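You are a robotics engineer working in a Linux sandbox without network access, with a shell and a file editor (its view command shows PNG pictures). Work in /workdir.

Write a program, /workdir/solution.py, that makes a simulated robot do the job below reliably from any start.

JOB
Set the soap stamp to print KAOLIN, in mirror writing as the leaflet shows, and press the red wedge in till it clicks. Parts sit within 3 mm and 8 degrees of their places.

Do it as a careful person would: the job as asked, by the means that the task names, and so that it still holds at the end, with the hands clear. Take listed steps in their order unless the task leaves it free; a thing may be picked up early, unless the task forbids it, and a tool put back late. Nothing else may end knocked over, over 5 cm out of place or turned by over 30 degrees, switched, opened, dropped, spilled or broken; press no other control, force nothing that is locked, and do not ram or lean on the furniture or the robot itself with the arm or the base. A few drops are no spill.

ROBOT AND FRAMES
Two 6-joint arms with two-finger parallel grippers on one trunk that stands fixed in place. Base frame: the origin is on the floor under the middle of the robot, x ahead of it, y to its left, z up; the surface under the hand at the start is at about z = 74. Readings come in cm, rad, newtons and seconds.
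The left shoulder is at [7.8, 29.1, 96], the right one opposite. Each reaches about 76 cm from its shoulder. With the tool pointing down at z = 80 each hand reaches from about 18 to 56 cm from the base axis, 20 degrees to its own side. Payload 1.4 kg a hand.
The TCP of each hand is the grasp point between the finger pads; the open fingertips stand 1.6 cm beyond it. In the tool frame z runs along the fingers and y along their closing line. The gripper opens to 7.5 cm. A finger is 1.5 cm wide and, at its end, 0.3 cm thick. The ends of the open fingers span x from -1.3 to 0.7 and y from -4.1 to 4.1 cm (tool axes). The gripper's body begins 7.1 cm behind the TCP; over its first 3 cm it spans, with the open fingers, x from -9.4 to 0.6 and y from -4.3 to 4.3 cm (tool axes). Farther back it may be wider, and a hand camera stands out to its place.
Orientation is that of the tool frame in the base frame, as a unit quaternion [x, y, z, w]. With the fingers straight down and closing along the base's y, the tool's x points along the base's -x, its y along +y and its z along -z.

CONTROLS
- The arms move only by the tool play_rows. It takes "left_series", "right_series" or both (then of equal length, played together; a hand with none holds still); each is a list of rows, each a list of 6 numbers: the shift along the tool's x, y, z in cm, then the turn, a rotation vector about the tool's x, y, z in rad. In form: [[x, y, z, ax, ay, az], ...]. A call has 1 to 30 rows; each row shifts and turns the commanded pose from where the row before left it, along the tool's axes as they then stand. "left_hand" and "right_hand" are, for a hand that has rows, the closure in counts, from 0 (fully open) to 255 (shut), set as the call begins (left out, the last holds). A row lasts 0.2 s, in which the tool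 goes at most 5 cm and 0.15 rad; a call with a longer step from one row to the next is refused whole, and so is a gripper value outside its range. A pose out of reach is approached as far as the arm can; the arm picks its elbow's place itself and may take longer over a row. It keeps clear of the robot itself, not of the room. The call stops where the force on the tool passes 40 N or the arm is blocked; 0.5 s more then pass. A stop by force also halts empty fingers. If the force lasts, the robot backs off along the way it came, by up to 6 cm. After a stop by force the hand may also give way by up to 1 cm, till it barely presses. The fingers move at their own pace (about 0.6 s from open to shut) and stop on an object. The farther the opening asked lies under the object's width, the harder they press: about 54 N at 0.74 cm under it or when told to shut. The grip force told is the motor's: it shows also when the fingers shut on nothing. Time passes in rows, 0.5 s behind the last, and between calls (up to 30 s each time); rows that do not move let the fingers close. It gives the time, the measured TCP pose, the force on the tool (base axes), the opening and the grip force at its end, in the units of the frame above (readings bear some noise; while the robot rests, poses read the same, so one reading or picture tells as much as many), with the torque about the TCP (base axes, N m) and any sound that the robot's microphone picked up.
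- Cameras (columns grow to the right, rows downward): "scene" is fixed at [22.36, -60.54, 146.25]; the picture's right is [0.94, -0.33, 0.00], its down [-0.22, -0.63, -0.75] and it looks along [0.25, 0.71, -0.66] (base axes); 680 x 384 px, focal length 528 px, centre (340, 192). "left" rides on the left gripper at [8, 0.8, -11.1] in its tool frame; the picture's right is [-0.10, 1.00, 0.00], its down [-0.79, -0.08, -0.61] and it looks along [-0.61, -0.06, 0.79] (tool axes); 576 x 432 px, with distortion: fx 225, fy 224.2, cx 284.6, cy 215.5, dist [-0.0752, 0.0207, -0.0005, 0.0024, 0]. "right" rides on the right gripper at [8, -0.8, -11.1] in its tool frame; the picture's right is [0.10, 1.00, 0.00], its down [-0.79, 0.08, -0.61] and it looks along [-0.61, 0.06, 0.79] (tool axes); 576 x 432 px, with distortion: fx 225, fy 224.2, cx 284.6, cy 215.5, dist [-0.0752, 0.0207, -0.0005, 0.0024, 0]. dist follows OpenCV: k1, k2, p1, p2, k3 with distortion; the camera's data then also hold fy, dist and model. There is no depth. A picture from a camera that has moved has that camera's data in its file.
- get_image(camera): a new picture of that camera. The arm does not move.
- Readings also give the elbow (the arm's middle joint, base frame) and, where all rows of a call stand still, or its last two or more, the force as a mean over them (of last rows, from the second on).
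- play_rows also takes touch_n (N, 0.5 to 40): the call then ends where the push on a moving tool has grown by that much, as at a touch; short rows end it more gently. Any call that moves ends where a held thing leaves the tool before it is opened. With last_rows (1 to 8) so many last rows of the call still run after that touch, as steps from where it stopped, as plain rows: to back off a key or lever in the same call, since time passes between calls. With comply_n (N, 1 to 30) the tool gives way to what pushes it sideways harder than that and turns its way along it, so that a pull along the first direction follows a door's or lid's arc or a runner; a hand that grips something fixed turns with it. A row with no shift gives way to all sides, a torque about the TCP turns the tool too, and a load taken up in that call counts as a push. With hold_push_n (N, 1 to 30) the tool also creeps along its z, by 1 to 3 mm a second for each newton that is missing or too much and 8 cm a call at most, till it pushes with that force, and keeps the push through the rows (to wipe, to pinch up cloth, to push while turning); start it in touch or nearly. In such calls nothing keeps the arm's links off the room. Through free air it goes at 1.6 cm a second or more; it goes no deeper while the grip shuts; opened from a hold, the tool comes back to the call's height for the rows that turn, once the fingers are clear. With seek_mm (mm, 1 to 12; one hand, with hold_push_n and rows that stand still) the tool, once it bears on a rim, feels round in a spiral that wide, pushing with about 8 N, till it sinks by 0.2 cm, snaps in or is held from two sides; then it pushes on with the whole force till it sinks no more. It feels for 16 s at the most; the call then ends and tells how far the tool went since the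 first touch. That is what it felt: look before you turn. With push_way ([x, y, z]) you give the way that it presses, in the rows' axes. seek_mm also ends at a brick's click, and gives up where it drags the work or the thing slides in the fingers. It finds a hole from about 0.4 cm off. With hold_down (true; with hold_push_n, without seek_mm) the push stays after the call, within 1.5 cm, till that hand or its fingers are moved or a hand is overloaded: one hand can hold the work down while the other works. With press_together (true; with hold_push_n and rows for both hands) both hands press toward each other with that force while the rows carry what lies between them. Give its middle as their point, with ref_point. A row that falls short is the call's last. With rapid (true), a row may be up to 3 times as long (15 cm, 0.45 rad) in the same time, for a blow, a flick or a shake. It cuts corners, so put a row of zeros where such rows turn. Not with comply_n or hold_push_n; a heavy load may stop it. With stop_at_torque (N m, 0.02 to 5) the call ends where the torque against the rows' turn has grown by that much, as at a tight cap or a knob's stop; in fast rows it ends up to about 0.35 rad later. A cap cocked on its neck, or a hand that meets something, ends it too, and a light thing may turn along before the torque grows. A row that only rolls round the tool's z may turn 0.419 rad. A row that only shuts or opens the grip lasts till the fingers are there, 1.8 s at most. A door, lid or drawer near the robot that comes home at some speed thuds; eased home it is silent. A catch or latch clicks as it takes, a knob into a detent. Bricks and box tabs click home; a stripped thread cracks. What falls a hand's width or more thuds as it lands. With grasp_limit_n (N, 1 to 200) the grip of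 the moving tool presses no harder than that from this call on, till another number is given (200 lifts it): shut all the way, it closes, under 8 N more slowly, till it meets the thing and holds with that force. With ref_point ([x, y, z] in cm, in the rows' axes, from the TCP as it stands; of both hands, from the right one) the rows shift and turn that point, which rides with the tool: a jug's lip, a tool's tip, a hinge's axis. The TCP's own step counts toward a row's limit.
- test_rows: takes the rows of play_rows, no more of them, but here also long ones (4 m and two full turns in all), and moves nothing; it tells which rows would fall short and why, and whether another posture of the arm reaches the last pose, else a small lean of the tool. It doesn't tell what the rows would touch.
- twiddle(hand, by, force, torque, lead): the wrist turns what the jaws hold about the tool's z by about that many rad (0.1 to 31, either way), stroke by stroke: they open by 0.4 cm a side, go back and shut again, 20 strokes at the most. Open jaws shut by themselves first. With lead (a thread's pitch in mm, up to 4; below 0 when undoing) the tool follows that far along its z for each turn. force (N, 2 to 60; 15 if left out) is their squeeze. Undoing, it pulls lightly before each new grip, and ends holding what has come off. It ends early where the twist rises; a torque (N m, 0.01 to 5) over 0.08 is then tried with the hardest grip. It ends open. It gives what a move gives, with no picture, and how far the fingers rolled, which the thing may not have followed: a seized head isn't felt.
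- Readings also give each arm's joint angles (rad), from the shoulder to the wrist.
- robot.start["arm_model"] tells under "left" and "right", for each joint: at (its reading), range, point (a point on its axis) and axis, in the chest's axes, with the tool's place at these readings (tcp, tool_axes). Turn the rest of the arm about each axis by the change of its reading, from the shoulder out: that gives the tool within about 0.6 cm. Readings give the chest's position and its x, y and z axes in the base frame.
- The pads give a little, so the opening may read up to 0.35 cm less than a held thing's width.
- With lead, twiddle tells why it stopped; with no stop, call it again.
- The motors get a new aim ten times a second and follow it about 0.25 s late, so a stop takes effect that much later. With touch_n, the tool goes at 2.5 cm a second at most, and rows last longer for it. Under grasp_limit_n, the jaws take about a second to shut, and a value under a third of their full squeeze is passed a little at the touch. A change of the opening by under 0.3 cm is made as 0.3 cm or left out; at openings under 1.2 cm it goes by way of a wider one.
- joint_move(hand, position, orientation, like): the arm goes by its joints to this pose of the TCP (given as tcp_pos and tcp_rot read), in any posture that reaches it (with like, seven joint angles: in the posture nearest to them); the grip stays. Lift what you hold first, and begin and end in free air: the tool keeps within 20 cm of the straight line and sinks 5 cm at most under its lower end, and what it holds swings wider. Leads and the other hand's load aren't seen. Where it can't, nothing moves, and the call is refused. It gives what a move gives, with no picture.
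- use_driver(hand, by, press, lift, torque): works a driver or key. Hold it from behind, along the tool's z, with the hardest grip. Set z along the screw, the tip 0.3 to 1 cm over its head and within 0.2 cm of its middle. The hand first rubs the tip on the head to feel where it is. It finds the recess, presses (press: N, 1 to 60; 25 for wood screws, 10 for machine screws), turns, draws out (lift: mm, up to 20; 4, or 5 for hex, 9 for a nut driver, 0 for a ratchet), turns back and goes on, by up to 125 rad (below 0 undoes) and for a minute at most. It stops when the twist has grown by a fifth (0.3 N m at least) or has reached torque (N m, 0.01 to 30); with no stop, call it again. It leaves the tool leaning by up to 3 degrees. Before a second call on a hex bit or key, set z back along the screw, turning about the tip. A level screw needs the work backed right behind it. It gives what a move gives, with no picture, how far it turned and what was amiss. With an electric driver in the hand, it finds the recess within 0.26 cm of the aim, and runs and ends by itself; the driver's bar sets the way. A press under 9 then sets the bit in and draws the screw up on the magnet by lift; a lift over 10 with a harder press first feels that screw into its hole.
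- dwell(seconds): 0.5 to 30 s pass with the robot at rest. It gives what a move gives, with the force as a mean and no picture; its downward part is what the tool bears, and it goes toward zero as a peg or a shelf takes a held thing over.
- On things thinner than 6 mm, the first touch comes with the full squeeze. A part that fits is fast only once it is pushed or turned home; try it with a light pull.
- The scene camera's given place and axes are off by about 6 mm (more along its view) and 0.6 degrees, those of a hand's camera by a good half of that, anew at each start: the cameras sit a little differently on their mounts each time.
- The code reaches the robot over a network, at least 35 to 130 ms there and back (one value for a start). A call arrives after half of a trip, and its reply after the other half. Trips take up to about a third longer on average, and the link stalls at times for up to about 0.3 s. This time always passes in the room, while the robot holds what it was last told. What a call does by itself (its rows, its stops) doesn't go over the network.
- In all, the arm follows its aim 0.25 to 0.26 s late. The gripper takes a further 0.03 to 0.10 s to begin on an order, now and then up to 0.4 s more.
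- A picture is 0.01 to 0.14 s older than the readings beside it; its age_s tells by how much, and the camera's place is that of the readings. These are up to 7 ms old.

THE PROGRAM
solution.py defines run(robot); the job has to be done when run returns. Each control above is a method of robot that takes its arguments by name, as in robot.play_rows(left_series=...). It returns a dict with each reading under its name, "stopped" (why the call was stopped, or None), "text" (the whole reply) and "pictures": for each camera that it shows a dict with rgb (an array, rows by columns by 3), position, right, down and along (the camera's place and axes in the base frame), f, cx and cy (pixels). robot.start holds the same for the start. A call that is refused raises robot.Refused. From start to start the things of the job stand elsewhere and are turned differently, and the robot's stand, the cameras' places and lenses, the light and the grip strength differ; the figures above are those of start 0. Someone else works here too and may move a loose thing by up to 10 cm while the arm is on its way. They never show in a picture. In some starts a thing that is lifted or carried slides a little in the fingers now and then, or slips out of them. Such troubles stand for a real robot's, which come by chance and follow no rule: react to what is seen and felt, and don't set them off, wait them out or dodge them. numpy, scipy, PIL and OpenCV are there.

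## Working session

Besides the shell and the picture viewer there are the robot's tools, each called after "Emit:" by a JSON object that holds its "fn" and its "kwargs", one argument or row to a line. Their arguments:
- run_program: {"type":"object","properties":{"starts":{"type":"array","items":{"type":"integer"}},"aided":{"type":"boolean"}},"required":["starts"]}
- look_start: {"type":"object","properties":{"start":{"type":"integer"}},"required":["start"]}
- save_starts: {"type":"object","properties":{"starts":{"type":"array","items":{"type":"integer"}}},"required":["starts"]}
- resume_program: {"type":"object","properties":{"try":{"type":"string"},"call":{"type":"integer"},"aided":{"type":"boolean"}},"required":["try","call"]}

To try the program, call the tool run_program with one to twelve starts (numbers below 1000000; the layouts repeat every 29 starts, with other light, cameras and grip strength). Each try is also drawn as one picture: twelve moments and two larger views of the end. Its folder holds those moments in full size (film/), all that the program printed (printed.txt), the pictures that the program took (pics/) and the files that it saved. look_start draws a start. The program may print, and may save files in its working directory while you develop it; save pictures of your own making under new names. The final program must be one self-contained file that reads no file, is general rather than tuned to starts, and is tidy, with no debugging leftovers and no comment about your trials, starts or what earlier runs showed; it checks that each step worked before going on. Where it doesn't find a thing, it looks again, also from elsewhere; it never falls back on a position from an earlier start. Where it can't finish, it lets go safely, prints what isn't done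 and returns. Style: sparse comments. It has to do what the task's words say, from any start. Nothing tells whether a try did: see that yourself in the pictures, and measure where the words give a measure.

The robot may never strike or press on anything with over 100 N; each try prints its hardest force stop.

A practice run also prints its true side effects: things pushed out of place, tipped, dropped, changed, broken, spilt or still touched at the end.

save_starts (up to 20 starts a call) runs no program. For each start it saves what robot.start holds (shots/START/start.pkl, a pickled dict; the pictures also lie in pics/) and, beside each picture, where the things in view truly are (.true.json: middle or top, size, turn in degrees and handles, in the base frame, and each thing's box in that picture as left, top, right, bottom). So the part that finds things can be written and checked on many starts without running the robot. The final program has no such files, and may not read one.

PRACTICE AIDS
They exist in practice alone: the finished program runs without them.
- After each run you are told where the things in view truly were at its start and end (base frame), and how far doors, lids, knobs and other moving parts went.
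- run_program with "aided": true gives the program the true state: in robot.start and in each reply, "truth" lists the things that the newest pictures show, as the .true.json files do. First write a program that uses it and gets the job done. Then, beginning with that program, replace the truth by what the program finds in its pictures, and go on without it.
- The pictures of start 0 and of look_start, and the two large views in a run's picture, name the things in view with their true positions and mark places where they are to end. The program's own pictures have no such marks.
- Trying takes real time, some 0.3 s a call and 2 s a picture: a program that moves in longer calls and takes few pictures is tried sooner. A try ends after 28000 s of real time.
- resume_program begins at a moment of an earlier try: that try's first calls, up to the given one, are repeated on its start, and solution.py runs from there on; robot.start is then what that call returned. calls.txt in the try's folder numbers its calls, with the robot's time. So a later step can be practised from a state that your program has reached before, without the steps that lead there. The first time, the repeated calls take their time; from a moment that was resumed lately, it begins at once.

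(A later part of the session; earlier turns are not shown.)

```bash
cd /workdir; cat src/p4_plan.py; cat dev/dbg.py dev/sm.py
```

```text
# ---------------------------------------------------------------- planning

# Balls round the gripper, wrist and camera, with room to spare: x, y, z in the tool, and radius.
HAND_BALLS = np.array([(x, y, -8.3, 2.1) for x in np.linspace(-8.5, -0.3, 4) for y in np.linspace(-3.4, 3.4, 4)]
                      + [(-4.4, 0, z, 5.4) for z in (-13, -17, -21, -25)]
                      + [(x, y, z, 2.05) for x, z in ((9.65, -11.3), (7.75, -12.7)) for y in (-1.3, 1.3)]
                      + [(4.5, 0, -13, 3.0)])
FOREARM_RADIUS = 4.5
FIXED_BOXES = [(pose((0, 0, TABLE_Z - 50)), (200, 200, 50)), (pose((0, 0, 0)), (16.3, 70, 84.5)),
               (pose((0, 0, 0)), (12, 70, 130))]
TILTS = deg([-12, 0, 10, 20, 30, 38, 44])
FAR_TILTS = deg([44, 48, 50, 52])
TIPPING = deg([(44, -36), (-34, 46), (44, -30), (-30, 44)])
OPEN_BY, CONTACT_GRID = 1.3, 0.04
LOOK_RISE, SLOT_RISE, CARRY_RISE = 5.0, 3.6, 6.5
ROOMY, TIGHT, STRETCHED = 1.8, 1.0, 0.2
LIFT = np.array([0, -1, 0, 1, 0, 0])
SKEWS = deg([-15, 15, -30, 30, 45])
# Poses high over everything, for the left hand: position, yaw and tilt.
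PARK = ((28, 42, 98), 0, 9)
SURVEY = (((31, 24, 96), 0, 5), ((32, 4, 96), -25, 5), ((48, 6, 96), -15, 20), ((47, 28, 96), 5, 15))


def high_pose(hand, position, yaw, tilt):
    return pose(np.multiply(position, (1, SIDE[hand], 1)), facing(deg(yaw) * SIDE[hand], deg(tilt)))


@lru_cache(None)
def hand_balls(opening):
    heights, backs, thicknesses = np.transpose(FINGER_CUTS)
    fingers = [(x, side * (opening / 2 + np.interp(h, heights, thicknesses)), TIP - h, 0.25 + 0.08 * h)
               for h in (0, 0.7, 1.4, 2.2, 3.2, 4.7, 6.5) for side in (-1, 1)
               for x in np.linspace(np.interp(h, heights, backs), FINGER_FRONT, 3 + int(h / 2))]
    return np.r_[HAND_BALLS, fingers]


def box_of(name, M):
    if name == HOLDER:
        return M, (*BASE_HALF, RIM)
    return M, SIZE[name] / 2


def box_distances(boxes, points):
    frames, halves = np.array([inv(M) for M, _ in boxes]), np.array([half for _, half in boxes])
    beyond = abs(points @ frames[:, :3, :3].transpose(0, 2, 1) + frames[:, None, :3, 3]) - halves[:, None]
    return (norm(np.maximum(beyond, 0), axis=-1) + np.minimum(beyond.max(-1), 0)).min(0)


@lru_cache(None)
def finger_contact(tilt, depth):
    """Where a finger's face lies within depth of its lowest point, and the TCP's height over that point."""
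    heights, backs, _ = np.transpose(FINGER_CUTS)
    x, h = np.meshgrid(np.arange(FINGER_FRONT, -4, -CONTACT_GRID), np.arange(0, 3, CONTACT_GRID))
    points = np.stack([x, 0 * x, TIP - h], -1)[x > np.interp(h, heights, backs)] @ facing(0, tilt).T
    lowest = points[:, 2].min()
    return points[points[:, 2] < lowest + depth, 0], -lowest


@dataclass
class Grip:
    hand: str
    tool: np.ndarray
    width: float
    merit: float
    goal: np.ndarray = None


def grip_on(hand, name, M, yaw, tilt, tip_height, shun=0):
    """A grip across a block at M, in its frame; the fingers don't overhang the side opposite to shun."""
    level = pose(M[:3, 3]) @ spin(yaw)
    corners = apply(inv(level) @ M, solid(name)[0])
    low, high = corners.min(0), corners.max(0)
    xs, tcp_height = finger_contact(tilt, round(high[2] - low[2] - tip_height, 1))
    offset = -xs.mean()
    if shun:
        offset = shun * max(shun * offset, 0.12 - high[0] - (shun * xs).min())
    area = np.sum(abs(xs + offset) < high[0]) * CONTACT_GRID ** 2
    tool = inv(M) @ level @ pose((offset, 0, low[2] + tip_height + tcp_height), facing(0, tilt))
    return Grip(hand, tool, high[1] - low[1], 2 * min(area, 0.9) - 5 * (tilt - deg(12)) ** 2)


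def level_heading(M):
    axis = M[:3, abs(M[2, :3]).argmin()]
    return np.arctan2(axis[1], axis[0])


def best_of(grips):
    return max((grip for grip in grips if grip.merit > -np.inf), key=lambda grip: grip.merit, default=None)


class Planner:
    def __init__(self, world):
        self.world = world
        self.random = np.random.default_rng(0)
        self.whim = 0.0

    def boxes(self, hand, ignore=()):
        world = self.world
        parked = high_pose(HANDS[hand == HANDS[0]], *PARK)
        boxes = FIXED_BOXES + [(parked @ pose((0.5, 0, -15)), (11, 6.5, 17))]
        boxes += [(pose((*xy, TABLE_Z + 1.2)), (0.9, 0.9, 1.2)) for xy in world.strays()]
        names = world.on(TABLE) + world.on(HOLDER) + [HOLDER] * (HOLDER in world.parts)
        return boxes + [box_of(name, world.place(name)) for name in names if name not in ignore]

    def clearance(self, poses, balls, boxes):
        points = (balls[:, :3] @ poses[:, :3, :3].transpose(0, 2, 1) + poses[:, None, :3, 3]).reshape(-1, 3)
        radii = np.tile(balls[:, 3], len(poses))
        return min((box_distances(boxes, points) - radii).min(),
                   (self.world.clutter.distance(points) - np.maximum(radii, 0.6)).min())

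    def merit(self, hand, T, opening, boxes, rise=LOOK_RISE, least_room=TIGHT):
        """How comfortably the tool comes down to T."""
        poses = np.array([raised(T, height) for height in (rise + 1.5, rise / 2, 0)])
        limb = self.world.limbs[hand]
        if joint_room(inverse(limb.base, poses, LEAST_BEND)) < 0:
            return -np.inf
        q = limb.joints_for(poses)
        room, short = joint_room(q), norm((limb.tool(q[-1], 0) - T)[:3, 3])
        if room < least_room or short > 0.5:
            return -np.inf
        clear = min(self.clearance(poses, hand_balls(round(opening, 1)), boxes),
                    self.world.clutter.distance(forearm(limb.base, q[-1])).min() - FOREARM_RADIUS)
        if clear < 0:
            return -np.inf
        return 0.5 * min(room, 3) + 2 * min(clear, 0.6) - 5 * short + self.whim * self.random.normal()

    def insertions(self, name, holder, tilts=TILTS, least_room=TIGHT):
        """The grips with which the part can be set into a holder at this pose."""
        grips, M = [], holder @ slot(name)
        for hand in HANDS:
            boxes = self.boxes(hand, [HOLDER, name] + self.world.on(HOLDER))
            for side, tilt in product((1, -1), tilts):
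                grip = grip_on(hand, name, M, heading(M) + np.pi * (side < 0), tilt,
                               RIM - FLOOR + 0.22, side * (name != ORDER[0]))
                grip.merit += self.merit(hand, M @ grip.tool, grip.width + OPEN_BY, boxes, SLOT_RISE, least_room)
                grip.merit += 0.12 * side * slot(name)[0, 3]
                grip.goal = np.eye(4)
                grips += [grip] * bool(grip.merit > -np.inf)
        return grips

    def fetching(self, name, M, insertions, boxes):
        """The best grip that takes an upright block from M straight to its slot."""
        grips = []
        for grip, flip in product(insertions, (spin(0), spin(np.pi))[:1 + (name in SYMMETRIC)]):
            merit = self.merit(grip.hand, M @ flip @ grip.tool, grip.width + OPEN_BY, boxes[grip.hand])
            grips.append(Grip(grip.hand, flip @ grip.tool, grip.width, grip.merit + merit, flip))
        return best_of(grips)

    def free_places(self, name, near):
        boxes = self.boxes(HANDS[0], [name])[len(FIXED_BOXES):]
        places = np.array([(x, y, TABLE_Z + 1) for x in range(28, 57, 3) for y in range(-21, 37, 3)], float)
        places = places[box_distances(boxes, places) > 4, :2]
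        cost = norm(places - near, axis=1) + 1.5 * norm((places - (40, 0)) * (1, 0.5), axis=1)
        chosen = []
        for xy in places[np.argsort(cost + 10 * self.whim * self.random.normal(size=len(cost)))]:
            if all(norm(xy - other) > 5 for other in chosen) and self.world.clutter.bare_share(xy, 0, 4) == 1:
                chosen.append(xy)
        return chosen[:10]

    def loose_grips(self, name, M, tilts, boxes, skews=(0,), far=False):
        """The grips that can take the block off the table; a skew one holds it by two edges."""
        grips = []
        tip_height = max(0.4, M[2, 3] - lowest(name, M) + (0.15 if far else -0.3))
        for hand, quarter, skew, tilt in product(HANDS, range(4), skews, tilts):
            grip = grip_on(hand, name, M, level_heading(M) + quarter * np.pi / 2 + skew, tilt, tip_height)
            grip.merit += self.merit(hand, M @ grip.tool, grip.width + OPEN_BY, boxes[hand],
                                     least_room=STRETCHED if far else TIGHT) - bool(skew)
            grips += [grip] * bool(grip.merit > -np.inf)
        return sorted(grips, key=lambda grip: -grip.merit)

    def set_down(self, name, grip, R, places, boxes, drop=0.0):
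        """The grip with the best goal on the table for a block turned like R about any upright axis."""
        height = drop - lowest(name, pose(R=R))
        for xy in places:
            goals = [pose((*xy, TABLE_Z + height)) @ spin(yaw) @ pose(R=R) for yaw in deg(np.arange(0, 360, 30))]
            found = best_of(Grip(grip.hand, grip.tool, grip.width, grip.merit + self.merit(
                grip.hand, goal @ grip.tool, grip.width + OPEN_BY, boxes[grip.hand]), goal) for goal in goals)
            if found:
                return found

    def righting(self, name, M, places, boxes):
        """A grip and a goal that roll a fallen block a quarter turn toward upright."""
        for first, last in TIPPING:
            for grip in self.loose_grips(name, M, [first], boxes):
                axis = (M @ grip.tool)[:3, 1]
                R = turn(axis * (first - last)) @ M[:3, :3]
                found = R[2, 2] > M[2, 2] + 0.5 and self.set_down(name, grip, R, places, boxes)
                if found:
                    return found

    def staging(self, M, grips, places, onward, boxes):
        """One of the grips, with a goal on the table from which onward() finds a way."""
        found = []
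        for xy in places:
            for yaw in deg(np.arange(0, 360, 30)):
                goal = pose((*xy, M[2, 3])) @ spin(yaw) @ pose(R=M[:3, :3])
                there = best_of(Grip(grip.hand, grip.tool, grip.width, grip.merit + self.merit(
                    grip.hand, goal @ grip.tool, grip.width + OPEN_BY, boxes[grip.hand]), goal) for grip in grips)
                further = there and onward(goal)
                if further:
                    there.merit += further.merit
                    found.append(there)
            if len(found) > 5:
                break
        return best_of(found)

    def next_move(self, name):
        """A grip on the block, and whether it leads into the holder rather than back to the table."""
        world = self.world
        M, boxes = world.place(name), {hand: self.boxes(hand, [name]) for hand in HANDS}
        places = self.free_places(name, M[:2, 3])
        if upright(M):
            ways = (partial(self.fetching, name, insertions=self.insertions(name, world.place(HOLDER), *ease), boxes=boxes)
                    for ease in ((TILTS[:4], ROOMY), (TILTS[:5], ROOMY), (TILTS, TIGHT)))
        else:
            ways = [partial(self.righting, name, places=places, boxes=boxes)]
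        grips = self.loose_grips(name, M, TILTS, boxes)
        if not grips or grips[0].merit < 1.5:
            grips += self.loose_grips(name, M, TILTS, boxes, SKEWS)[:6]
        grips = grips or self.loose_grips(name, M, FAR_TILTS, boxes, (0, *SKEWS), far=True)[:6]
        for onward in ways:
            grip = onward(M)
            if grip:
                return grip, upright(M)
            grip = self.staging(M, grips, places, onward, boxes)
            if grip:
                return grip, False
        return None, False

    def handy(self, holder, tilts):
        """Whether the whole row can be set with ease into a holder at this pose."""
        return all(self.insertions(name, holder, tilts, ROOMY) for name in ORDER)

    def holder_grips(self, ignore):
        """Grips across the holder's base or, failing those, on an end wall of its empty channel."""
        M, grips = self.world.place(HOLDER), []
        holds = [(x, yaw, 2 * BASE_HALF[1], 0.9, FRAME_FOOT) for x in (-4.4, -2.2, 0, 2.2, 4.4) for yaw in (0, np.pi)]
        if not self.world.on(HOLDER):
            holds += [(x * (FRAME_HALF[0] + MOUTH_HALF[0]) / 2, y * np.pi / 2, FRAME_HALF[0] - MOUTH_HALF[0], FLOOR + 0.1, RIM)
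                      for x, y in product((-1, 1), repeat=2)]
        for hand in HANDS:
            boxes = self.boxes(hand, ignore)
            for (x, yaw, width, low, high), tilt in product(holds, TILTS):
                xs, tcp_height = finger_contact(tilt, round(high - low, 1))
                tool = pose((x, 0, 0)) @ spin(yaw) @ pose((-(xs.min() + xs.max()) / 2, 0, low + tcp_height), facing(0, tilt))
                merit = self.merit(hand, M @ tool, width + OPEN_BY, boxes, CARRY_RISE) + width - abs(x) / 2 - 3 * tilt ** 2
                if merit > -np.inf and self.clearance((M @ tool)[None], HAND_BALLS, [box_of(HOLDER, M)]) > 0:
                    grips.append(Grip(hand, tool, width, merit))
        return sorted(grips, key=lambda grip: -grip.merit)

    def carrying(self):
        """A grip and a goal that bring the holder, in a straight line, to a handy and open place."""
        world = self.world
        M, ignore = world.place(HOLDER), [HOLDER] + world.on(HOLDER)
        boxes = {hand: self.boxes(hand, ignore) for hand in HANDS}
        body = np.array([(x, y, 1.3, 2.2) for x in np.linspace(-5.5, 5.5, 6) for y in (-1.5, 1.5)])
        goals = [pose((x - M[0, 3], y - M[1, 3], 0)) @ M @ spin(yaw)
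                 for x, y, yaw in product(range(33, 52, 3), range(-21, 31, 3), deg(np.arange(-60, 61, 20)))]

        def appeal(goal):
            room = self.clearance(goal[None], body, boxes[HANDS[0]][len(FIXED_BOXES):])
            way = step_between(M, goal)
            if room < 1.5 or norm(way[:3]) < 6 or world.clutter.bare_share(goal[:2, 3], 0, 7) < 1:
                return -np.inf
            return min(room, 5) - 0.15 * norm(way[:3]) - abs(way[5]) - 0.2 * norm((goal[:2, 3] - (40, 0)) * (1, 0.3))

        def passable(grip, goal):
            A, B = raised(M @ grip.tool, CARRY_RISE), raised(goal @ grip.tool, CARRY_RISE)
            path = np.array([A @ step(step_between(A, B) * share) for share in np.linspace(0, 1, 15)])
            return (self.merit(grip.hand, goal @ grip.tool, grip.width + OPEN_BY, boxes[grip.hand], CARRY_RISE) > -np.inf
                    and joint_room(world.limbs[grip.hand].joints_for(path)) > TIGHT
                    and self.clearance(path, hand_balls(round(grip.width, 1)), boxes[grip.hand]) > 0
                    and self.clearance(path @ inv(grip.tool), body, boxes[grip.hand]) > 0.5)

        ranked = sorted(((appeal(goal), k) for k, goal in enumerate(goals)), reverse=True)
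        for grip, (merit, k) in product(self.holder_grips(ignore)[:6], ranked[:40]):
            if merit > -np.inf and passable(grip, goals[k]) and self.handy(goals[k], TILTS[1:4]):
                return Grip(grip.hand, grip.tool, grip.width, merit, goals[k])

    def unloading(self, limb, name):
        """A goal on the table for the block in the hand."""
        M, grip = self.world.place(name), Grip(limb.hand, inv(self.world.local(name)), limb.opening, 0)
        places, boxes = self.free_places(name, M[:2, 3]), {limb.hand: self.boxes(limb.hand)}
        for drop, R in product((0, 0.8), (resting(name, M)[:3, :3], M[:3, :3])):
            found = self.set_down(name, grip, R, places, boxes, drop)
            if found:
                return found

    def viewpoint(self, hand, point, distance, bearing=None):
        """A tool pose from which the camera looks at the point, if possible along this bearing."""
        limb, boxes = self.world.limbs[hand], self.boxes(hand)
        outward = np.arctan2(*(point[:2] - limb.base[:2])[::-1])
        sight, best = turn([0, deg(-18), 0])[:, 2], (-np.inf, None)
        for yaw, tilt, extra in product(deg(np.arange(-120, 121, 30)), deg([0, 12, 24, 32]), (0, 6, 12)):
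            R = facing(outward + yaw, tilt)
            T = pose(point - R @ (limb.mount[:3, 3] + (distance + extra) * sight), R)
            if bearing is None:
                astray = abs(yaw) / 4 + 2 * tilt
            else:
                astray = 2 * abs(wrap(outward + yaw - bearing)) + 2 * abs(tilt - deg(24))
            merit = self.merit(hand, T, limb.opening, boxes, 0) - astray - extra / 8
            if merit > best[0] and self.clearance(T[None], self.hand_and_load(limb), boxes) < 2:
                continue
            best = max(best, (merit, T), key=lambda entry: entry[0])
        return best

    def hand_and_load(self, limb):
        loads = [np.c_[apply(self.world.local(name), outline(name)), np.full(8, 0.3)] for name in self.world.on(limb.hand)]
        return np.vstack([hand_balls(round(limb.opening, 1)), *loads])

    def hemmed_in(self, limb):
        """Whether the hand had better go straight up before it goes anywhere else."""
        balls, boxes = self.hand_and_load(limb), self.boxes(limb.hand)
        here, above = (self.clearance(raised(limb.tool(), height)[None], balls, boxes) for height in (0, 3))
        return here < 0.8 and above > here + 0.2 and joint_room(limb.joints_for(raised(limb.tool(), 3))) > 0.3

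    def lifts(self, limb, q):
        """Joints that hold the hand ever higher over where q has it."""
        T, found = forward(limb.base, q), [q]
        for height in (3, 6, 10, 15, 21):
            above = inverse(limb.base, raised(T, height))
            found.append(above if joint_room(above) > 0.5 else np.clip(found[-1] + 0.1 * LIFT, JOINT_LOW + 0.05, JOINT_HIGH - 0.05))
        return found

    def route(self, limb, goal):
        """Joint waypoints to the goal, as low as leaves the hand and its load clear."""
        balls, boxes = self.hand_and_load(limb), self.boxes(limb.hand)
        boxes[1:3] = [(M, np.subtract(half, 1.5)) for M, half in boxes[1:3]]

        def clear(a, b):
            path = np.linspace(a, b, 2 + int(abs(b - a)[:3].max() / 0.04 + abs(b - a)[3:].max() / 0.15))
            offset = limb.slack(b, 0)
            return self.clearance(np.array([limb.stand() @ forward(limb.base, q + offset) for q in path]), balls, boxes)

        def legs(q):
            least = min(clear(q, q), 1.0) - 0.3
            return [(k, above, clear(q, above) - least) for k, above in enumerate(self.lifts(limb, q))]

        def direct(start, end):
            options = []
            for (up, a, first), (down, b, last) in sorted(product(legs(start), legs(end)), key=lambda p: p[0][0] + p[1][0]):
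                options.append((min(first, last, clear(a, b) - 1.2), [a] * (up > 0) + [b] * (down > 0) + [end]))
                if options[-1][0] > 0:
                    break
            return max(options, key=lambda option: option[0])

        spare, waypoints = direct(limb.joints, goal)
        if spare < 0:
            hub = limb.joints_for(pose((34, 18 * SIDE[limb.hand], 98), facing(0, 0)))
            (first, there), (last, onward) = direct(limb.joints, hub), direct(hub, goal)
            if min(first, last) > spare + 0.2:
                spare, waypoints = min(first, last), there + onward
        return waypoints if spare > -0.8 else None


# ---- debugging harness
import pickle, time, traceback
np.set_printoptions(precision=2, suppress=True, linewidth=200)
LOGF = open('log.txt', 'w')
DBG = dict(truth={}, pics=[], n=0, t=0)
def L(*a):
    print('%5.0f' % DBG['t'], *a, file=LOGF, flush=True)
def short(n): return 'wedge' if 'wedge' in n else 'holder' if n == 'stamp holder' else n.split()[1].upper() if n.startswith('letter') else None
def wrapm(cls, name, before=None, after=None):
    f = getattr(cls, name)
    def g(self, *a, **k):
        if before: before(self, *a, **k)
        r = f(self, *a, **k)
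        if after: after(self, r, *a, **k)
        return r
    setattr(cls, name, g)
class Spy:
    def __init__(s, r): s.r = r; s.start = r.start; s.Refused = r.Refused; s.note(r.start)
    def note(s, o):
        DBG['t'] = o.get('time_s', DBG['t'])
        for t in o.get('truth') or []:
            if short(t['name']): DBG['truth'][short(t['name'])] = t
    def __getattr__(s, n):
        def f(**k):
            o = getattr(s.r, n)(**k); DBG['n'] += 1; s.note(o)
            DBG['F'] = max(DBG.get('F', 0), *[o.get(h + '_wrist_force', [0] * 3)[2] for h in HANDS])
            ex = [l for l in o.get('text', '').split('\n') if not l.startswith(('left_', 'right_', 'time', 'chest', 'truth')) and 'joints allow' not in l]
            if ex and n != 'get_image': L('  TEXT', DBG['n'], n, ex)
            return o
        return f
def trel(name):
    t, h = DBG['truth'].get(name), DBG['truth'].get(HOLDER)
    if not t or not h or name not in ORDER: return ''
    H = pose((*h['centre'][:2], 74)) @ spin(deg(h['yaw']))
    return 'TRUE %s yaw %.0f tilt %s' % (apply(inv(H), t['centre']) - slot(name)[:3, 3], (t['yaw'] - h['yaw'] + 90) % 180 - 90, t['tilt'])
def _snap(w, *a, **k):
    DBG['snap'] = dict(mean=w.belief.mean.copy(), cov=w.belief.covariance.astype(np.float64), index=dict(w.belief.index), parts={n: dict(vars(p)) for n, p in w.parts.items()},
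        limbs={h: {k: v for k, v in vars(l).items() if k != 'belief'} for h, l in w.limbs.items()}, spots=list(w.spots), last=dict(w.last_place))
def _obs(w, r, hand, picture, area=None, holder_wanted=False):
    k = len(DBG['pics']); limb = w.limbs[hand]
    exp = {n: w.expected(limb, n) for n in w.on(TABLE) + w.on(HOLDER) + w.on(hand) + [HOLDER] * (HOLDER in w.parts)}
    DBG['pics'].append(dict(hand=hand, pic={**picture, 'rgb': cv2.imencode('.png', picture['rgb'])[1]}, exp=exp, parents={n: p.parent for n, p in w.parts.items()}, opening=limb.opening, sense=limb.sense, area=area, wanted=holder_wanted, lens=limb.lens(), camera=limb.camera(), truth=dict(DBG['truth']), call=DBG['n'], snap=DBG['snap']))
    s = ''
    for n in w.on(hand):
        s += ' grip %s' % (w.belief[n] * [1, 1, 1, 57, 57, 57])[[0, 2, 4]]
        if HOLDER in r and n in ORDER:
            R = inv(w.place(HOLDER) @ slot(n)) @ w.place(n); R = flipped_like(n, R, np.eye(4))
            s += ' rel %s %s %s' % (R[:3, 3], np.degrees(turn_of(R)).round(), trel(n))
    L('  pic', k, hand[0], ''.join(sorted(n[0] for n in r)), ' '.join(DBG.pop('w', [])), s)
wrapm(World, 'observe', before=_snap, after=_obs)
def _w(w, r, limb, name, fit):
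    if not r or name == HOLDER or w.parts[name].parent != TABLE or fit.cost > .15: DBG.setdefault('w', []).append('%s:%.2f%s' % (name[0], fit.cost, '' if r else '!'))
wrapm(World, 'weigh', after=_w)
def _tr(w, r, limb, name, *a):
    L('  track', name, bool(r), ' '.join(DBG.pop('w', [])), *((w.belief[name][:3], trel(name)) if name in w.on(HOLDER) else ()))
wrapm(World, 'track', after=_tr)
wrapm(World, 'see_seated', after=lambda w, r, limb, name: L('  seated', name, bool(r), w.belief[name][:2], trel(name)))
def _err(a): return (forward(a.limb.base, a.limb.joints) - forward(a.limb.base, a.goal))[:3, 3]
wrapm(Arm, 'approach', after=lambda a, r, *x, **k: L('  approach', _err(a), 'bias', (a.bias * 1e3).round().astype(int)))
wrapm(Arm, 'line', after=lambda a, r, A, B, *x: L('  line', (B - A)[:3, 3].round(1), 'err', _err(a), 'F', a.reply[a.hand + '_wrist_force']))
wrapm(Arm, 'squeeze', after=lambda a, r, *x: L('  squeeze', a.limb.opening, a.reply[a.hand + '_grasp_force']))
wrapm(Arm, 'press', after=lambda a, r, *x: L('  press', '%.0f' % DBG.get('F', 0), a.clicked, a.limb.tool()[:3, 3], a.reply[a.hand + '_wrist_force'], trel(WEDGE)))
def _mv(p, r, name):
    g = r[0]
    if g:
        T = p.world.place(name) @ g.tool
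        L('PLAN', name, 'call', DBG['n'], 'straight' if r[1] else 'stage %s up %.1f>%.1f' % (g.goal[:2, 3], p.world.place(name)[2, 2], g.goal[2, 2]), g.hand, 'tilt %.0f' % np.degrees(np.arctan2(-T[2, 0], -T[2, 2])), 'merit %.1f' % g.merit, 'at', T[:2, 3], 'q', p.world.limbs[g.hand].joints_for(T))
wrapm(Planner, 'next_move', after=_mv)
wrapm(Job, 'inspect', before=lambda j, xy, *a, **k: L(' inspect', xy, a))
def _fall(w, r, name, xy, sightings):
    t = DBG['truth'].get(name, {})
    L('  FALLEN', name, r, *((w.place(name)[:3, 3], 'z', w.place(name)[:3, 2], 'x', w.place(name)[:3, 0]) if r else ()), 'TRUE', t.get('centre'), t.get('yaw'), t.get('tilt'))
    DBG['pics'][-1]['fallen'] = (name, xy, len(sightings))
wrapm(World, 'see_fallen', after=_fall)
_print = print
def print(*a, **k):
    _print(*a, **k)
    if 'file' not in k: L('PRINT', *a)
_run = run
def run(robot):
    t = time.process_time()
    try:
        _run(Spy(robot))
    except Exception:
        print(traceback.format_exc()[-900:])
    pickle.dump(DBG['pics'], open('pics.pkl', 'wb'))
    print('calls', DBG['n'], 'pics', len(DBG['pics']), 'time', DBG['t'], 'cpu %.0f' % (time.process_time() - t))
import sys,glob,re
for d in sorted(glob.glob('/workdir/runs/'+sys.argv[1]+'*'),key=lambda d:int(d.split('start')[1])):
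    L=open(d+'/log.txt').read().split('\n');o=[];last=''
    for i,l in enumerate(L):
        if 'PLAN' in l:
            w=l.split();o.append('%s%s%s%s'%(w[2][0],'>' if 'straight' in l else '~' if 'up 1.0' in l else '^',re.search('(left|right)',l)[0][0],re.search(r'tilt (\S+)',l)[1]))
        if 'FALLEN' in l:o.append('F'+l.split()[3][0])
        if 'left the tool' in l and 'TEXT' in l:o.append('[SLIP after '+L[i-1].split()[1]+' '+re.search(r'row \d+',l)[0]+']')
        elif 'PRINT' in l and 'left the tool' not in l:o.append('{%s:%s}'%(l.split()[0],l.split('PRINT')[1].replace('Setback: the ','').strip()[:34]))
        if ' press ' in l:o.append('P'+l.split()[2]+l.split()[3][0])
    print(d.split('start')[1],' '.join(o))
```

Emit:
{"fn": "run_program", "kwargs": {
  "starts": [12,19,11,16,27],
  "aided": true
}}

```text
start 12: the program ran to its end; ended at 801 s after 381 calls; force stops 0; side effects: none; picture: runs/033_start12/film.png
truly, at the start (base frame, cm): stamp holder middle [62.8, 2.1, 75.8], turned -98.0 degrees; letter n block middle [52.2, 13.3, 75.2], turned -121.0 degrees; letter i block middle [48.2, 16.7, 75.2], turned 84.0 degrees; letter l block middle [55.9, 33.1, 75.2], turned 89.0 degrees; letter o block middle [36.5, 15.8, 75.2], turned -133.0 degrees; letter a block middle [57.6, 13.5, 75.2], turned -119.0 degrees; letter k block middle [46.2, 26.5, 75.2], turned 36.0 degrees; lock wedge middle [39.1, 28.0, 75.0], turned -78.0 degrees; letter t block middle [48.3, 30.0, 75.2], turned -90.0 degrees; battery pack middle [52.3, 48.0, 76.2], turned -90.0 degrees; letter e block middle [54.8, 7.0, 75.2], turned -90.0 degrees; mould tube middle [58.3, -11.0, 80.0], turned -90.0 degrees; silicone end plug middle [52.8, -20.0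, 75.0], turned -90.0 degrees; kaolin dose jar middle [61.3, 46.5, 76.7], turned -90.0 degrees; clamp knob middle [52.3, 55.5, 75.0], turned -90.0 degrees; stand post middle [52.3, 62.5, 82.8], turned -90.0 degrees
truly, at the end (base frame, cm): stamp holder middle [41.8, 1.1, 75.8], turned -98.0 degrees; letter n block middle [42.4, 5.1, 77.9], turned 82.0 degrees; letter i block middle [42.2, 3.9, 77.9], turned 82.0 degrees; letter l block middle [42.1, 2.7, 77.9], turned -98.0 degrees; letter o block middle [41.9, 1.4, 77.9], turned 82.0 degrees; letter a block middle [41.7, 0.0, 77.9], turned -98.0 degrees; letter k block middle [41.5, -1.4, 77.9], turned -98.0 degrees; lock wedge middle [41.3, -2.9, 77.8], turned -99.0 degrees; battery pack middle [52.3, 48.0, 76.2], turned -90.0 degrees; letter t block middle [48.3, 30.0, 75.2], turned -90.0 degrees; clamp knob middle [52.3, 55.5, 75.0], turned -90.0 degrees; kaolin dose jar middle [61.3, 46.5, 76.7], turned -90.0 degrees; column mould base middle [59.8, -35.0, 82.5], turned -90.0 degrees; silicone end plug middle [52.8, -20.0, 75.0], turned -90.0 degrees; holder arm middle [60.3, 58.3, 74.7], turned -180.0 degrees
Setback: the K doesn't go into the channel
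Setback: the K doesn't go into the channel
Setback: the wedge doesn't go into the channel
Done: the stamp reads KAOLIN in mirror writing, and the wedge has clicked.
calls 381 pics 121 time 800.8 cpu 36

start 19: the program ran to its end; ended at 1058 s after 432 calls; force stops 0; side effects: none; picture: runs/033_start19/film.png
truly, at the start (base frame, cm): stamp holder middle [58.6, 1.6, 75.8], turned 121.0 degrees; letter n block middle [48.2, 18.1, 75.2], turned 149.0 degrees; letter i block middle [47.1, 7.0, 75.2], turned 168.0 degrees; letter l block middle [55.9, 24.6, 75.2], turned 150.0 degrees; letter o block middle [40.2, 17.4, 75.2], turned -25.0 degrees; letter a block middle [47.2, 22.1, 75.2], turned -168.0 degrees; letter k block middle [51.8, 14.0, 75.2], turned 76.0 degrees; lock wedge middle [51.9, -9.9, 75.0], turned -144.0 degrees; letter t block middle [43.3, 25.0, 75.2], turned -90.0 degrees; battery pack middle [47.3, 43.0, 76.2], turned -90.0 degrees; mould tube middle [53.3, -16.0, 80.0], turned -90.0 degrees; letter e block middle [49.8, 2.0, 75.2], turned -90.0 degrees; kaolin dose jar middle [56.3, 41.5, 76.7], turned -90.0 degrees; silicone end plug middle [47.8, -25.0, 75.0], turned -90.0 degrees; clamp knob middle [47.3, 50.5, 75.0], turned -90.0 degrees; stand post middle [47.3, 57.5, 82.8], turned -90.0 degrees
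truly, at the end (base frame, cm): stamp holder middle [38.2, 0.9, 75.8], turned 118.0 degrees; letter n block middle [40.1, -2.6, 77.9], turned 119.0 degrees; letter i block middle [39.5, -1.6, 77.9], turned 119.0 degrees; letter l block middle [38.9, -0.5, 77.9], turned 119.0 degrees; letter o block middle [38.2, 0.8, 77.9], turned -59.0 degrees; letter a block middle [37.6, 2.0, 77.9], turned 120.0 degrees; letter k block middle [36.9, 3.4, 77.9], turned 118.0 degrees; lock wedge middle [43.0, 6.7, 75.0], turned -62.0 degrees; battery pack middle [47.3, 43.0, 76.2], turned -90.0 degrees; stand post middle [47.3, 57.5, 82.8], turned -90.0 degrees; clamp knob middle [47.3, 50.5, 75.0], turned -90.0 degrees; letter t block middle [43.3, 25.0, 75.2], turned -90.0 degrees; silicone end plug middle [47.8, -25.0, 75.0], turned -90.0 degrees; kaolin dose jar middle [56.3, 41.5, 76.7], turned -90.0 degrees; column mould base middle [54.8, -40.0, 82.5], turned -90.0 degrees; holder arm middle [55.3, 53.3, 74.7], turned -180.0 degrees
Setback: the holder isn't where it was
Setback: the wedge isn't where it was
Setback: the wedge isn't to be found
Setback: the wedge isn't where it was
Setback: the wedge has slid in the fingers
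Setback: the wedge isn't where it was
Setback: the wedge doesn't go into the channel
Not done: the letters are set, but the wedge hasn't clicked.
calls 432 pics 124 time 1057.8 cpu 66

start 11: the program ran to its end; ended at 1101 s after 476 calls; force stops 0; side effects: none; picture: runs/033_start11/film.png
truly, at the start (base frame, cm): stamp holder middle [52.0, 4.9, 75.8], turned -101.0 degrees; letter n block middle [41.8, -10.5, 75.2], turned 151.0 degrees; letter i block middle [50.3, -4.8, 75.2], turned -95.0 degrees; letter l block middle [44.3, -17.2, 75.2], turned -115.0 degrees; letter o block middle [34.4, -20.1, 75.2], turned -120.0 degrees; letter a block middle [43.4, -3.7, 75.2], turned 0.0 degrees; letter k block middle [55.4, -22.9, 75.2], turned -4.0 degrees; lock wedge middle [37.7, -6.9, 75.0], turned 3.0 degrees; letter t block middle [43.3, 10.0, 75.2], turned -90.0 degrees; letter e block middle [49.8, -13.0, 75.2], turned -90.0 degrees; mould tube middle [53.3, -31.0, 80.0], turned -90.0 degrees; battery pack middle [47.3, 28.0, 76.2], turned -90.0 degrees; silicone end plug middle [47.8, -40.0, 75.0], turned -90.0 degrees; kaolin dose jar middle [56.3, 26.5, 76.7], turned -90.0 degrees; clamp knob middle [47.3, 35.5, 75.0], turned -90.0 degrees; flower screen middle [56.8, -40.0, 75.1], turned -90.0 degrees
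truly, at the end (base frame, cm): stamp holder middle [52.0, 4.9, 75.8], turned -101.0 degrees; letter n block middle [52.7, 8.9, 77.9], turned 79.0 degrees; letter i block middle [52.5, 7.7, 77.9], turned 79.0 degrees; letter l block middle [52.3, 6.5, 77.9], turned -101.0 degrees; letter o block middle [52.0, 5.2, 77.9], turned -101.0 degrees; letter a block middle [51.8, 3.8, 77.9], turned -101.0 degrees; letter k block middle [51.5, 2.4, 77.9], turned -101.0 degrees; lock wedge middle [51.2, 0.9, 77.8], turned 78.0 degrees; stand post middle [47.3, 42.5, 82.8], turned -90.0 degrees; silicone end plug middle [47.8, -40.0, 75.0], turned -90.0 degrees; mould tube middle [53.3, -31.0, 80.0], turned -90.0 degrees; holder arm middle [55.3, 38.3, 74.7], turned 180.0 degrees; flower screen middle [56.8, -40.0, 75.1], turned -90.0 degrees; column mould base middle [54.8, -55.0, 82.5], turned -90.0 degrees; kaolin dose jar middle [56.3, 26.5, 76.7], turned -90.0 degrees; blender stand base middle [56.8, 59.7, 75.4], turned -90.0 degrees
Setback: the right arm stopped: stopped in row 1 (right hand): the held thing left the tool; the commanded pose is now the measured one
Setback: the K has moved
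Setback: the right arm stopped: stopped in row 9 (right hand): the held thing left the tool; the commanded pose is now the measured one
Setback: the right arm stopped: stopped in row 9 (right hand): the held thing left the tool; the commanded pose is now the measured one
Setback: the right arm stopped: stopped in row 14 (right hand): the held thing left the tool; the commanded pose is now the measured one
Setback: the wedge doesn't go into the channel
Done: the stamp reads KAOLIN in mirror writing, and the wedge has clicked.
calls 476 pics 121 time 1101.1 cpu 74

start 16: the program ran to its end; ended at 571 s after 258 calls; force stops 0; side effects: none; picture: runs/033_start16/film.png
truly, at the start (base frame, cm): stamp holder middle [36.5, -17.8, 75.8], turned 66.0 degrees; letter n block middle [70.0, 1.7, 75.2], turned -173.0 degrees; letter i block middle [51.6, -3.3, 75.2], turned 94.0 degrees; letter l block middle [49.4, 0.5, 75.2], turned 64.0 degrees; letter o block middle [42.9, -3.9, 75.2], turned 88.0 degrees; letter a block middle [51.8, 18.9, 75.2], turned -57.0 degrees; letter k block middle [37.9, 7.9, 75.2], turned -111.0 degrees; lock wedge middle [35.4, 15.8, 75.0], turned -177.0 degrees; mould tube middle [58.3, -26.0, 80.0], turned -90.0 degrees; letter e block middle [54.8, -8.0, 75.2], turned -90.0 degrees; silicone end plug middle [52.8, -35.0, 75.0], turned -90.0 degrees; letter t block middle [48.3, 15.0, 75.2], turned -90.0 degrees; flower screen middle [61.8, -35.0, 75.1], turned -90.0 degrees; pull rod middle [71.3, -36.0, 83.0], turned -90.0 degrees; battery pack middle [52.3, 33.0, 76.2], turned -90.0 degrees; column mould base middle [59.8, -50.0, 82.5], turned -90.0 degrees
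truly, at the end (base frame, cm): stamp holder middle [36.5, -17.8, 75.8], turned 66.0 degrees; letter n block middle [34.9, -21.6, 77.9], turned -114.0 degrees; letter i block middle [35.4, -20.5, 77.9], turned 66.0 degrees; letter l block middle [35.8, -19.4, 77.9], turned 66.0 degrees; letter o block middle [36.4, -18.1, 77.9], turned 66.0 degrees; letter a block middle [37.0, -16.8, 77.9], turned 66.0 degrees; letter k block middle [37.5, -15.5, 77.9], turned 66.0 degrees; lock wedge middle [38.2, -14.1, 77.8], turned -114.0 degrees; battery pack middle [52.3, 33.0, 76.2], turned -90.0 degrees; silicone end plug middle [52.8, -35.0, 75.0], turned -90.0 degrees; mould tube middle [58.3, -26.0, 80.0], turned -90.0 degrees; column mould base middle [59.8, -50.0, 82.5], turned -90.0 degrees; holder arm middle [60.3, 43.3, 74.7], turned 180.0 degrees; letter t block middle [48.3, 15.0, 75.2], turned -90.0 degrees; flower screen middle [61.8, -35.0, 75.1], turned -90.0 degrees; kaolin dose jar middle [61.3, 31.5, 76.7], turned -90.0 degrees
Setback: the N has slid in the fingers
Done: the stamp reads KAOLIN in mirror writing, and the wedge has clicked.
calls 258 pics 69 time 571.3 cpu 31

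start 27: the program ran to its end; ended at 732 s after 334 calls; force stops 0; side effects: none; picture: runs/033_start27/film.png
truly, at the start (base frame, cm): stamp holder middle [54.1, 16.2, 75.8], turned 152.0 degrees; letter n block middle [38.8, 14.2, 75.2], turned 97.0 degrees; letter i block middle [45.2, 5.4, 75.2], turned 125.0 degrees; letter l block middle [60.4, 32.5, 75.2], turned 53.0 degrees; letter o block middle [52.7, 8.2, 75.2], turned -124.0 degrees; letter a block middle [41.7, 21.2, 75.2], turned 171.0 degrees; letter k block middle [70.2, 10.0, 75.2], turned -63.0 degrees; lock wedge middle [55.3, -7.3, 75.0], turned 48.0 degrees; letter t block middle [48.3, 25.0, 75.2], turned -90.0 degrees; letter e block middle [54.8, 2.0, 75.2], turned -90.0 degrees; mould tube middle [58.3, -16.0, 80.0], turned -90.0 degrees; silicone end plug middle [52.8, -25.0, 75.0], turned -90.0 degrees; battery pack middle [52.3, 43.0, 76.2], turned -90.0 degrees
truly, at the end (base frame, cm): stamp holder middle [54.1, 16.2, 75.8], turned 152.0 degrees; letter n block middle [57.6, 14.3, 77.9], turned 152.0 degrees; letter i block middle [56.6, 14.9, 77.9], turned 152.0 degrees; letter l block middle [55.5, 15.5, 77.9], turned 152.0 degrees; letter o block middle [54.2, 16.1, 77.9], turned 152.0 degrees; letter a block middle [53.0, 16.8, 77.9], turned 153.0 degrees; letter k block middle [51.8, 17.5, 77.9], turned 153.0 degrees; lock wedge middle [50.5, 18.1, 77.8], turned 152.0 degrees; battery pack middle [52.3, 43.0, 76.2], turned -90.0 degrees; letter t block middle [48.3, 25.0, 75.2], turned -90.0 degrees; silicone end plug middle [52.8, -25.0, 75.0], turned -90.0 degrees; kaolin dose jar middle [61.3, 41.5, 76.7], turned -90.0 degrees; column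 mould base middle [59.8, -40.0, 82.5], turned -90.0 degrees; mould tube middle [58.3, -16.0, 80.0], turned -90.0 degrees; flower screen middle [61.8, -25.0, 75.1], turned -90.0 degrees
Setback: the fingers met something over the K
Setback: the K has slid in the fingers
Setback: the left arm stopped: stopped in row 11 (left hand): the held thing left the tool; the commanded pose is now the measured one
Setback: the K isn't where it was
Done: the stamp reads KAOLIN in mirror writing, and the wedge has clicked.
calls 334 pics 91 time 732.5 cpu 40
```

```bash
cd /workdir; python3 dev/sm.py 033; grep -n "PLAN wedge" runs/033_start19/log.txt | head -1; awk '/PLAN wedge/{f=1} f' runs/033_start19/log.txt | cut -c1-190 | grep -v approach | head -130
```

```text
11 N>l20 I~r20 I>l-12 L~r10 L>l-12 O~r10 O>l-12 A~r10 A>l-12 K~r0 [SLIP after line row 1] K~r0 {484:K has moved} K~r0 K~r10 [SLIP after squeeze row 9] FT K^r44 [SLIP after squeeze row 9] FT K^r44 [SLIP after squeeze row 14] FT K^r44 K>r30 w>r30 {949:wedge doesn't go into the channel} w>r30 P17T {1095:Done: the stamp reads KAOLIN in mi} {1101:calls 476 pics 121 time 1101.1 cpu}
12 N>l20 I>l10 L>l10 O>l10 A~l30 A>l10 K>l20 {451:K doesn't go into the channel} K>l20 {546:K doesn't go into the channel} K>l20 w>l20 {705:wedge doesn't go into the channel} w>l20 P19T {796:Done: the stamp reads KAOLIN in mi} {801:calls 381 pics 121 time 800.8 cpu }
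16 N~l50 {88:N has slid in the fingers} N>r20 I>r20 L>r20 O>r10 A~l10 A>r10 K~l10 K>r10 w>r20 P27T {567:Done: the stamp reads KAOLIN in mi} {571:calls 258 pics 69 time 571.3 cpu 3}
19 {70:holder isn't where it was} N>l10 I>l10 L>l20 O>l10 A>l10 K>l10 w~l44 {499:wedge isn't where it was} FF {637:wedge isn't to be found} w~r38 {668:wedge isn't where it was} FT w^l44 {745:wedge has slid in the fingers} w^r20 {781:wedge isn't where it was} FT w^r10 w^r44 w>l20 {1035:wedge doesn't go into the channel} {1035:Not done: the letters are set, but} {1058:calls 432 pics 124 time 1057.8 cpu}
27 N>l20 I>l20 L~l30 L>l20 O>l20 A>l20 K~l50 {380:fingers met something over the K} K~l50 {423:K has slid in the fingers} [SLIP after pic row 11] FT K^l44 K~r20 {531:K isn't where it was} K~r0 K>l20 w~l38 w>l10 P17T {728:Done: the stamp reads KAOLIN in mi} {732:calls 334 pics 91 time 732.5 cpu 4}
209:  480 PLAN wedge call 221 stage [ 40. -15.] up 1.0>1.0 left tilt 44 merit 11.7 at [51.63 -9.65] q [-0.64  1.14  1.09  0.25  0.37  0.46]
  480 PLAN wedge call 221 stage [ 40. -15.] up 1.0>1.0 left tilt 44 merit 11.7 at [51.63 -9.65] q [-0.64  1.14  1.09  0.25  0.37  0.46]
  499   pic 66 l   
  499   track wedge False 
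  499 PRINT Setback: the wedge isn't where it was
  499  inspect [ 51.86 -10.26] (30,)
  506   pic 67 l Eh h:0.00 w:0.11! 
  506  inspect [ 49.61 -11.01] (19, 0, 6.0)
  513   pic 68 l hw h:0.07 w:0.17 
  513  inspect [ 49.36 -11.64] (19, 1.7, 6.0)
  531   pic 69 r   
  531  inspect [ 49.36 -11.64] (19, -1.7, 6.0)
  544   pic 70 r h h:0.00 w:0.08! w:0.08! w:0.08! 
  544   FALLEN wedge False TRUE [50.2, -11.2, 74.7] -144.0 90
  544  inspect [ 47. -16.] (30,)
  554   pic 71 r h h:0.00 w:0.10! 
  554  inspect [ 60. -16.] (30,)
  560   pic 72 r h h:0.00 w:0.08! 
  560  inspect [47.  0.] (30,)
  567   pic 73 r Eh h:0.01 
  567  inspect [60.  0.] (30,)
  574   pic 74 r E  
  574  inspect [ 32. -16.] (30,)
  581   pic 75 r h h:0.00 
  581  inspect [32.  0.] (30,)
  589   pic 76 r h h:0.09 
  589  inspect [47. 16.] (30,)
  597   pic 77 r E  
  597  inspect [60. 16.] (30,)
  610   pic 78 l Eh h:0.00 
  610  inspect [32. 16.] (30,)
  617   pic 79 l Th h:0.07 
  617  inspect [47. 30.] (30,)
  624   pic 80 l T  
  624  inspect [60. 30.] (30,)
  630   pic 81 l   
  630  inspect [32. 30.] (30,)
  637   pic 82 l h h:0.11 
  637 PRINT Setback: the wedge isn't to be found
  637  inspect [ 50.72 -11.  ] (30,)
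  645   pic 83 l Ehw h:0.00 
  645  inspect [ 49.72 -11.37] (19, 0, 6.0)
  651   pic 84 l  w:0.12! w:0.12! w:0.12! 
  651 PLAN wedge call 285 stage [ 40. -15.] up 1.0>1.0 right tilt 38 merit 14.1 at [ 49.49 -10.78] q [0.57 1.09 1.06 1.11 0.65 1.79]
  668   pic 85 r   
  668   track wedge False w:0.17! w:0.17!
  668 PRINT Setback: the wedge isn't where it was
  668  inspect [ 49.72 -11.37] (30,)
  678   pic 86 r Eh h:0.00 
  678  inspect [ 49.72 -11.62] (19, 0, 6.0)
  685   pic 87 r hw h:0.00 w:0.19 
  685  inspect [ 49.25 -11.54] (19, 1.7, 6.0)
  695   pic 88 r h h:0.00 w:0.06! w:0.06! 
  695  inspect [ 49.25 -11.54] (19, -1.7, 6.0)
  705   pic 89 r  w:0.09! 
  705   FALLEN wedge True [ 50.21 -11.6   74.7 ] z [-0.82 -0.58 -0.  ] x [ 0. -0. -1.] TRUE [50.2, -11.2, 74.7] -144.0 90
  705 PLAN wedge call 302 stage [ 37. -18.] up -0.0>-0.0 left tilt 44 merit 11.9 at [ 49.96 -10.93] q [-0.68  1.12  1.14  0.2   0.35  0.43]
  724   pic 90 l   
  724   track wedge True 
  729   pic 91 l   
  729   track wedge True 
  732   line [ 0.  0. -2.] err [ 0.33 -0.23  0.37] F [-2.9, 1.1, 1.6]
  734   squeeze 1.96 21.3
  736   line [0. 0. 5.] err [ 0.05  0.12 -0.55] F [-1.2, 0.1, -0.8]
  745   pic 92 l h w:0.08! w:0.08! h:0.00  grip [0. 0. 0.] rel [-19.75  10.16   2.  ] [-29. -87. -30.] TRUE [-19.12  10.76   1.75] yaw -65 tilt 89
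  745 PRINT Setback: the wedge has slid in the fingers
  754   pic 93 l Ehw w:0.09 h:0.06  grip [-0.06  0.15 -3.1 ] rel [-12.31  -8.08   1.59] [-38.  84.  41.] TRUE [-11.78  -8.66   1.75] yaw 38 tilt 89
  761   line [ 0.   0.  -1.7] err [-0.11  0.02  0.05] F [0.6, 0.1, 1.1]
  764   line [0. 0. 5.] err [-0.04  0.04 -0.28] F [-0.7, -0.7, -0.9]
  764 PLAN wedge call 322 stage [43. -9.] up -0.0>-0.0 right tilt 20 merit 13.2 at [48.41 -3.03] q [0.6  0.99 1.23 0.66 0.26 0.78]
  781   pic 94 r Eh h:0.00 
  781   track wedge False 
  781 PRINT Setback: the wedge isn't where it was
  781  inspect [48.88 -3.14] (30,)
  792   pic 95 r Ehw h:0.13 
  792  inspect [49.19 -2.95] (19, 0, 6.0)
  802   pic 96 r Ehw h:0.00 w:0.12! w:0.12! 
  802  inspect [48.61 -2.31] (19, 1.7, 6.0)
  812   pic 97 r Eh h:0.02 w:0.11! w:0.11! w:0.11! 
  812  inspect [48.61 -2.31] (19, -1.7, 6.0)
  826   pic 98 l Eh h:0.13 
  826   FALLEN wedge True [49.33 -2.44 74.7 ] z [-0.91  0.42  0.  ] x [-0.  0. -1.] TRUE [49.4, -2.0, 74.7] 156.0 90
  826 PLAN wedge call 340 stage [34. -6.] up 0.0>0.0 right tilt 10 merit 13.5 at [49.17 -2.79] q [ 0.59  1.17  0.86  0.93 -0.09 -0.56]
  844   pic 99 r h h:0.00 
  844   track wedge True 
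  848   pic 100 r h h:0.01 
  848   track wedge True 
  850   line [ 0.  0. -2.] err [ 0.    0.07 -0.08] F [0.9, 0.5, 0.7]
  852   squeeze 2.05 18.3
  854   line [0. 0. 5.] err [-0.11 -0.05 -0.33] F [-0.8, 0.2, -1.8]
  862   pic 101 r hw w:0.09 h:0.08  grip [-0.07  0.01  0.99] rel [-8.    6.67  1.83] [-64. -72. -63.] TRUE [-7.99  6.77  1.65] yaw -44 tilt 90
  868   line [ 0.   0.  -1.7] err [-0.01  0.01  0.29] F [-0.5, -0.7, 5.7]
  874   line [0. 0. 5.] err [0.12 0.15 0.38] F [0.0, 0.1, -2.2]
  874 PLAN wedge call 357 stage [31.  0.] up 0.0>1.0 right tilt 44 merit 5.1 at [33.38 -6.37] q [ 0.76  0.46  2.56 -0.66  0.1   0.09]
  884   pic 102 r h h:0.13 
  884   track wedge True 
  890   pic 103 r h h:0.05 
  890   track wedge True 
  895   pic 104 r h h:0.20 
  895   track wedge True 
  901   pic 105 r h h:0.25 
  901   track wedge True 
  906   pic 106 r h h:0.27 
  906   track wedge True 
  910   line [ 0.  0. -2.] err [-0.06  0.07 -0.02] F [1.1, -0.8, 1.8]
  912   squeeze 1.93 18.7
  916   line [0. 0. 5.] err [0.38 0.42 0.7 ] F [-0.1, -1.8, -2.1]
  927   pic 107 r hw w:0.03 h:0.01  grip [-0.07  0.01  2.13] rel [-0.91  6.74  2.33] [ -0. -15.   7.] TRUE [-0.83  6.81  2.75] yaw 8 tilt 17
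  933   line [ 0.   0.  -1.7] err [-0.02  0.02  0.08] F [0.0, -0.2, 0.1]
  937   line [0. 0. 5.] err [0.02 0.17 0.25] F [-0.7, -0.7, -1.1]
  937 PLAN wedge call 380 straight left tilt 20 merit 8.2 at [30.46  0.78] q [-0.87  0.57  2.02  0.22  0.01  0.1 ]
  954   pic 108 l hw h:0.12 
  958   pic 109 l h h:0.19 
  958   track wedge True 
  960   line [ 0.  0. -2.] err [0.04 0.03 0.  ] F [-0.3, -0.5, 0.7]
  962   squeeze 1.93 21.1
  965   line [0. 0. 5.] err [ 0.15 -0.13  0.32] F [0.5, -0.4, -2.0]
  970   pic 110 l hw w:0.06 h:0.14  grip [-0.07 -0.02 -0.32] rel [0.16 0.13 3.75] [-0.  0. -0.] TRUE [0.43 0.25 3.85] yaw 0 tilt 0
  970   seated K False [ 0.28 -0.  ] TRUE [0.26 0.06 0.  ] yaw 1 tilt 0
  974   pic 111 l hw w:0.06 h:0.07  grip [-0.08 -0.01 -0.01] rel [ 0.35 -0.04  1.09] [-0. -0. -0.] TRUE [0.65 0.02 1.15] yaw 0 tilt 1
  974   seated K False [ 0.28 -0.  ] TRUE [0.26 0.06 0.  ] yaw 1 tilt 0
  976   line [ 0.2 -0.3 -1.1] err [-0.22  0.25  0.72] F [-1.5, 2.7, 8.3]
  981   pic 112 l hw w:0.07 h:0.04  grip [-0.09 -0.    0.05] rel [ 0.49 -0.05  1.06] [-0. -0.  0.] TRUE [0.88 0.01 1.15] yaw 0 tilt 1
  981   seated K False [ 0.28 -0.  ] TRUE [0.35 0.02 0.  ] yaw 1 tilt 0
  983   line [ 0.2 -0.3 -1.1] err [-0.23  0.13  0.71] F [-2.2, 2.1, 8.6]
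  988   pic 113 l hw w:0.06 h:0.07  grip [-0.09  0.01  0.3 ] rel [0.4  0.13 1.1 ] [-0. -0.  0.] TRUE [0.84 0.15 1.15] yaw 0 tilt 0
  988   seated K False [ 0.28 -0.  ] TRUE [0.35 0.02 0.  ] yaw 1 tilt 0
  990   line [ 0.2 -0.3 -1.1] err [-0.19  0.26  0.7 ] F [-1.8, 1.9, 9.2]
  994   pic 114 l hw w:0.06 h:0.07  grip [-0.1   0.02  0.45] rel [ 0.25 -0.29  1.14] [-0. -0. -0.] TRUE [ 0.74 -0.25  1.25] yaw 0 tilt 0
  994   seated K False [ 0.28 -0.  ] TRUE [0.35 0.02 0.  ] yaw 1 tilt 0
  996   line [ 0.2 -0.3 -1.1] err [-0.1   0.11  0.7 ] F [-1.5, 1.1, 9.0]
```

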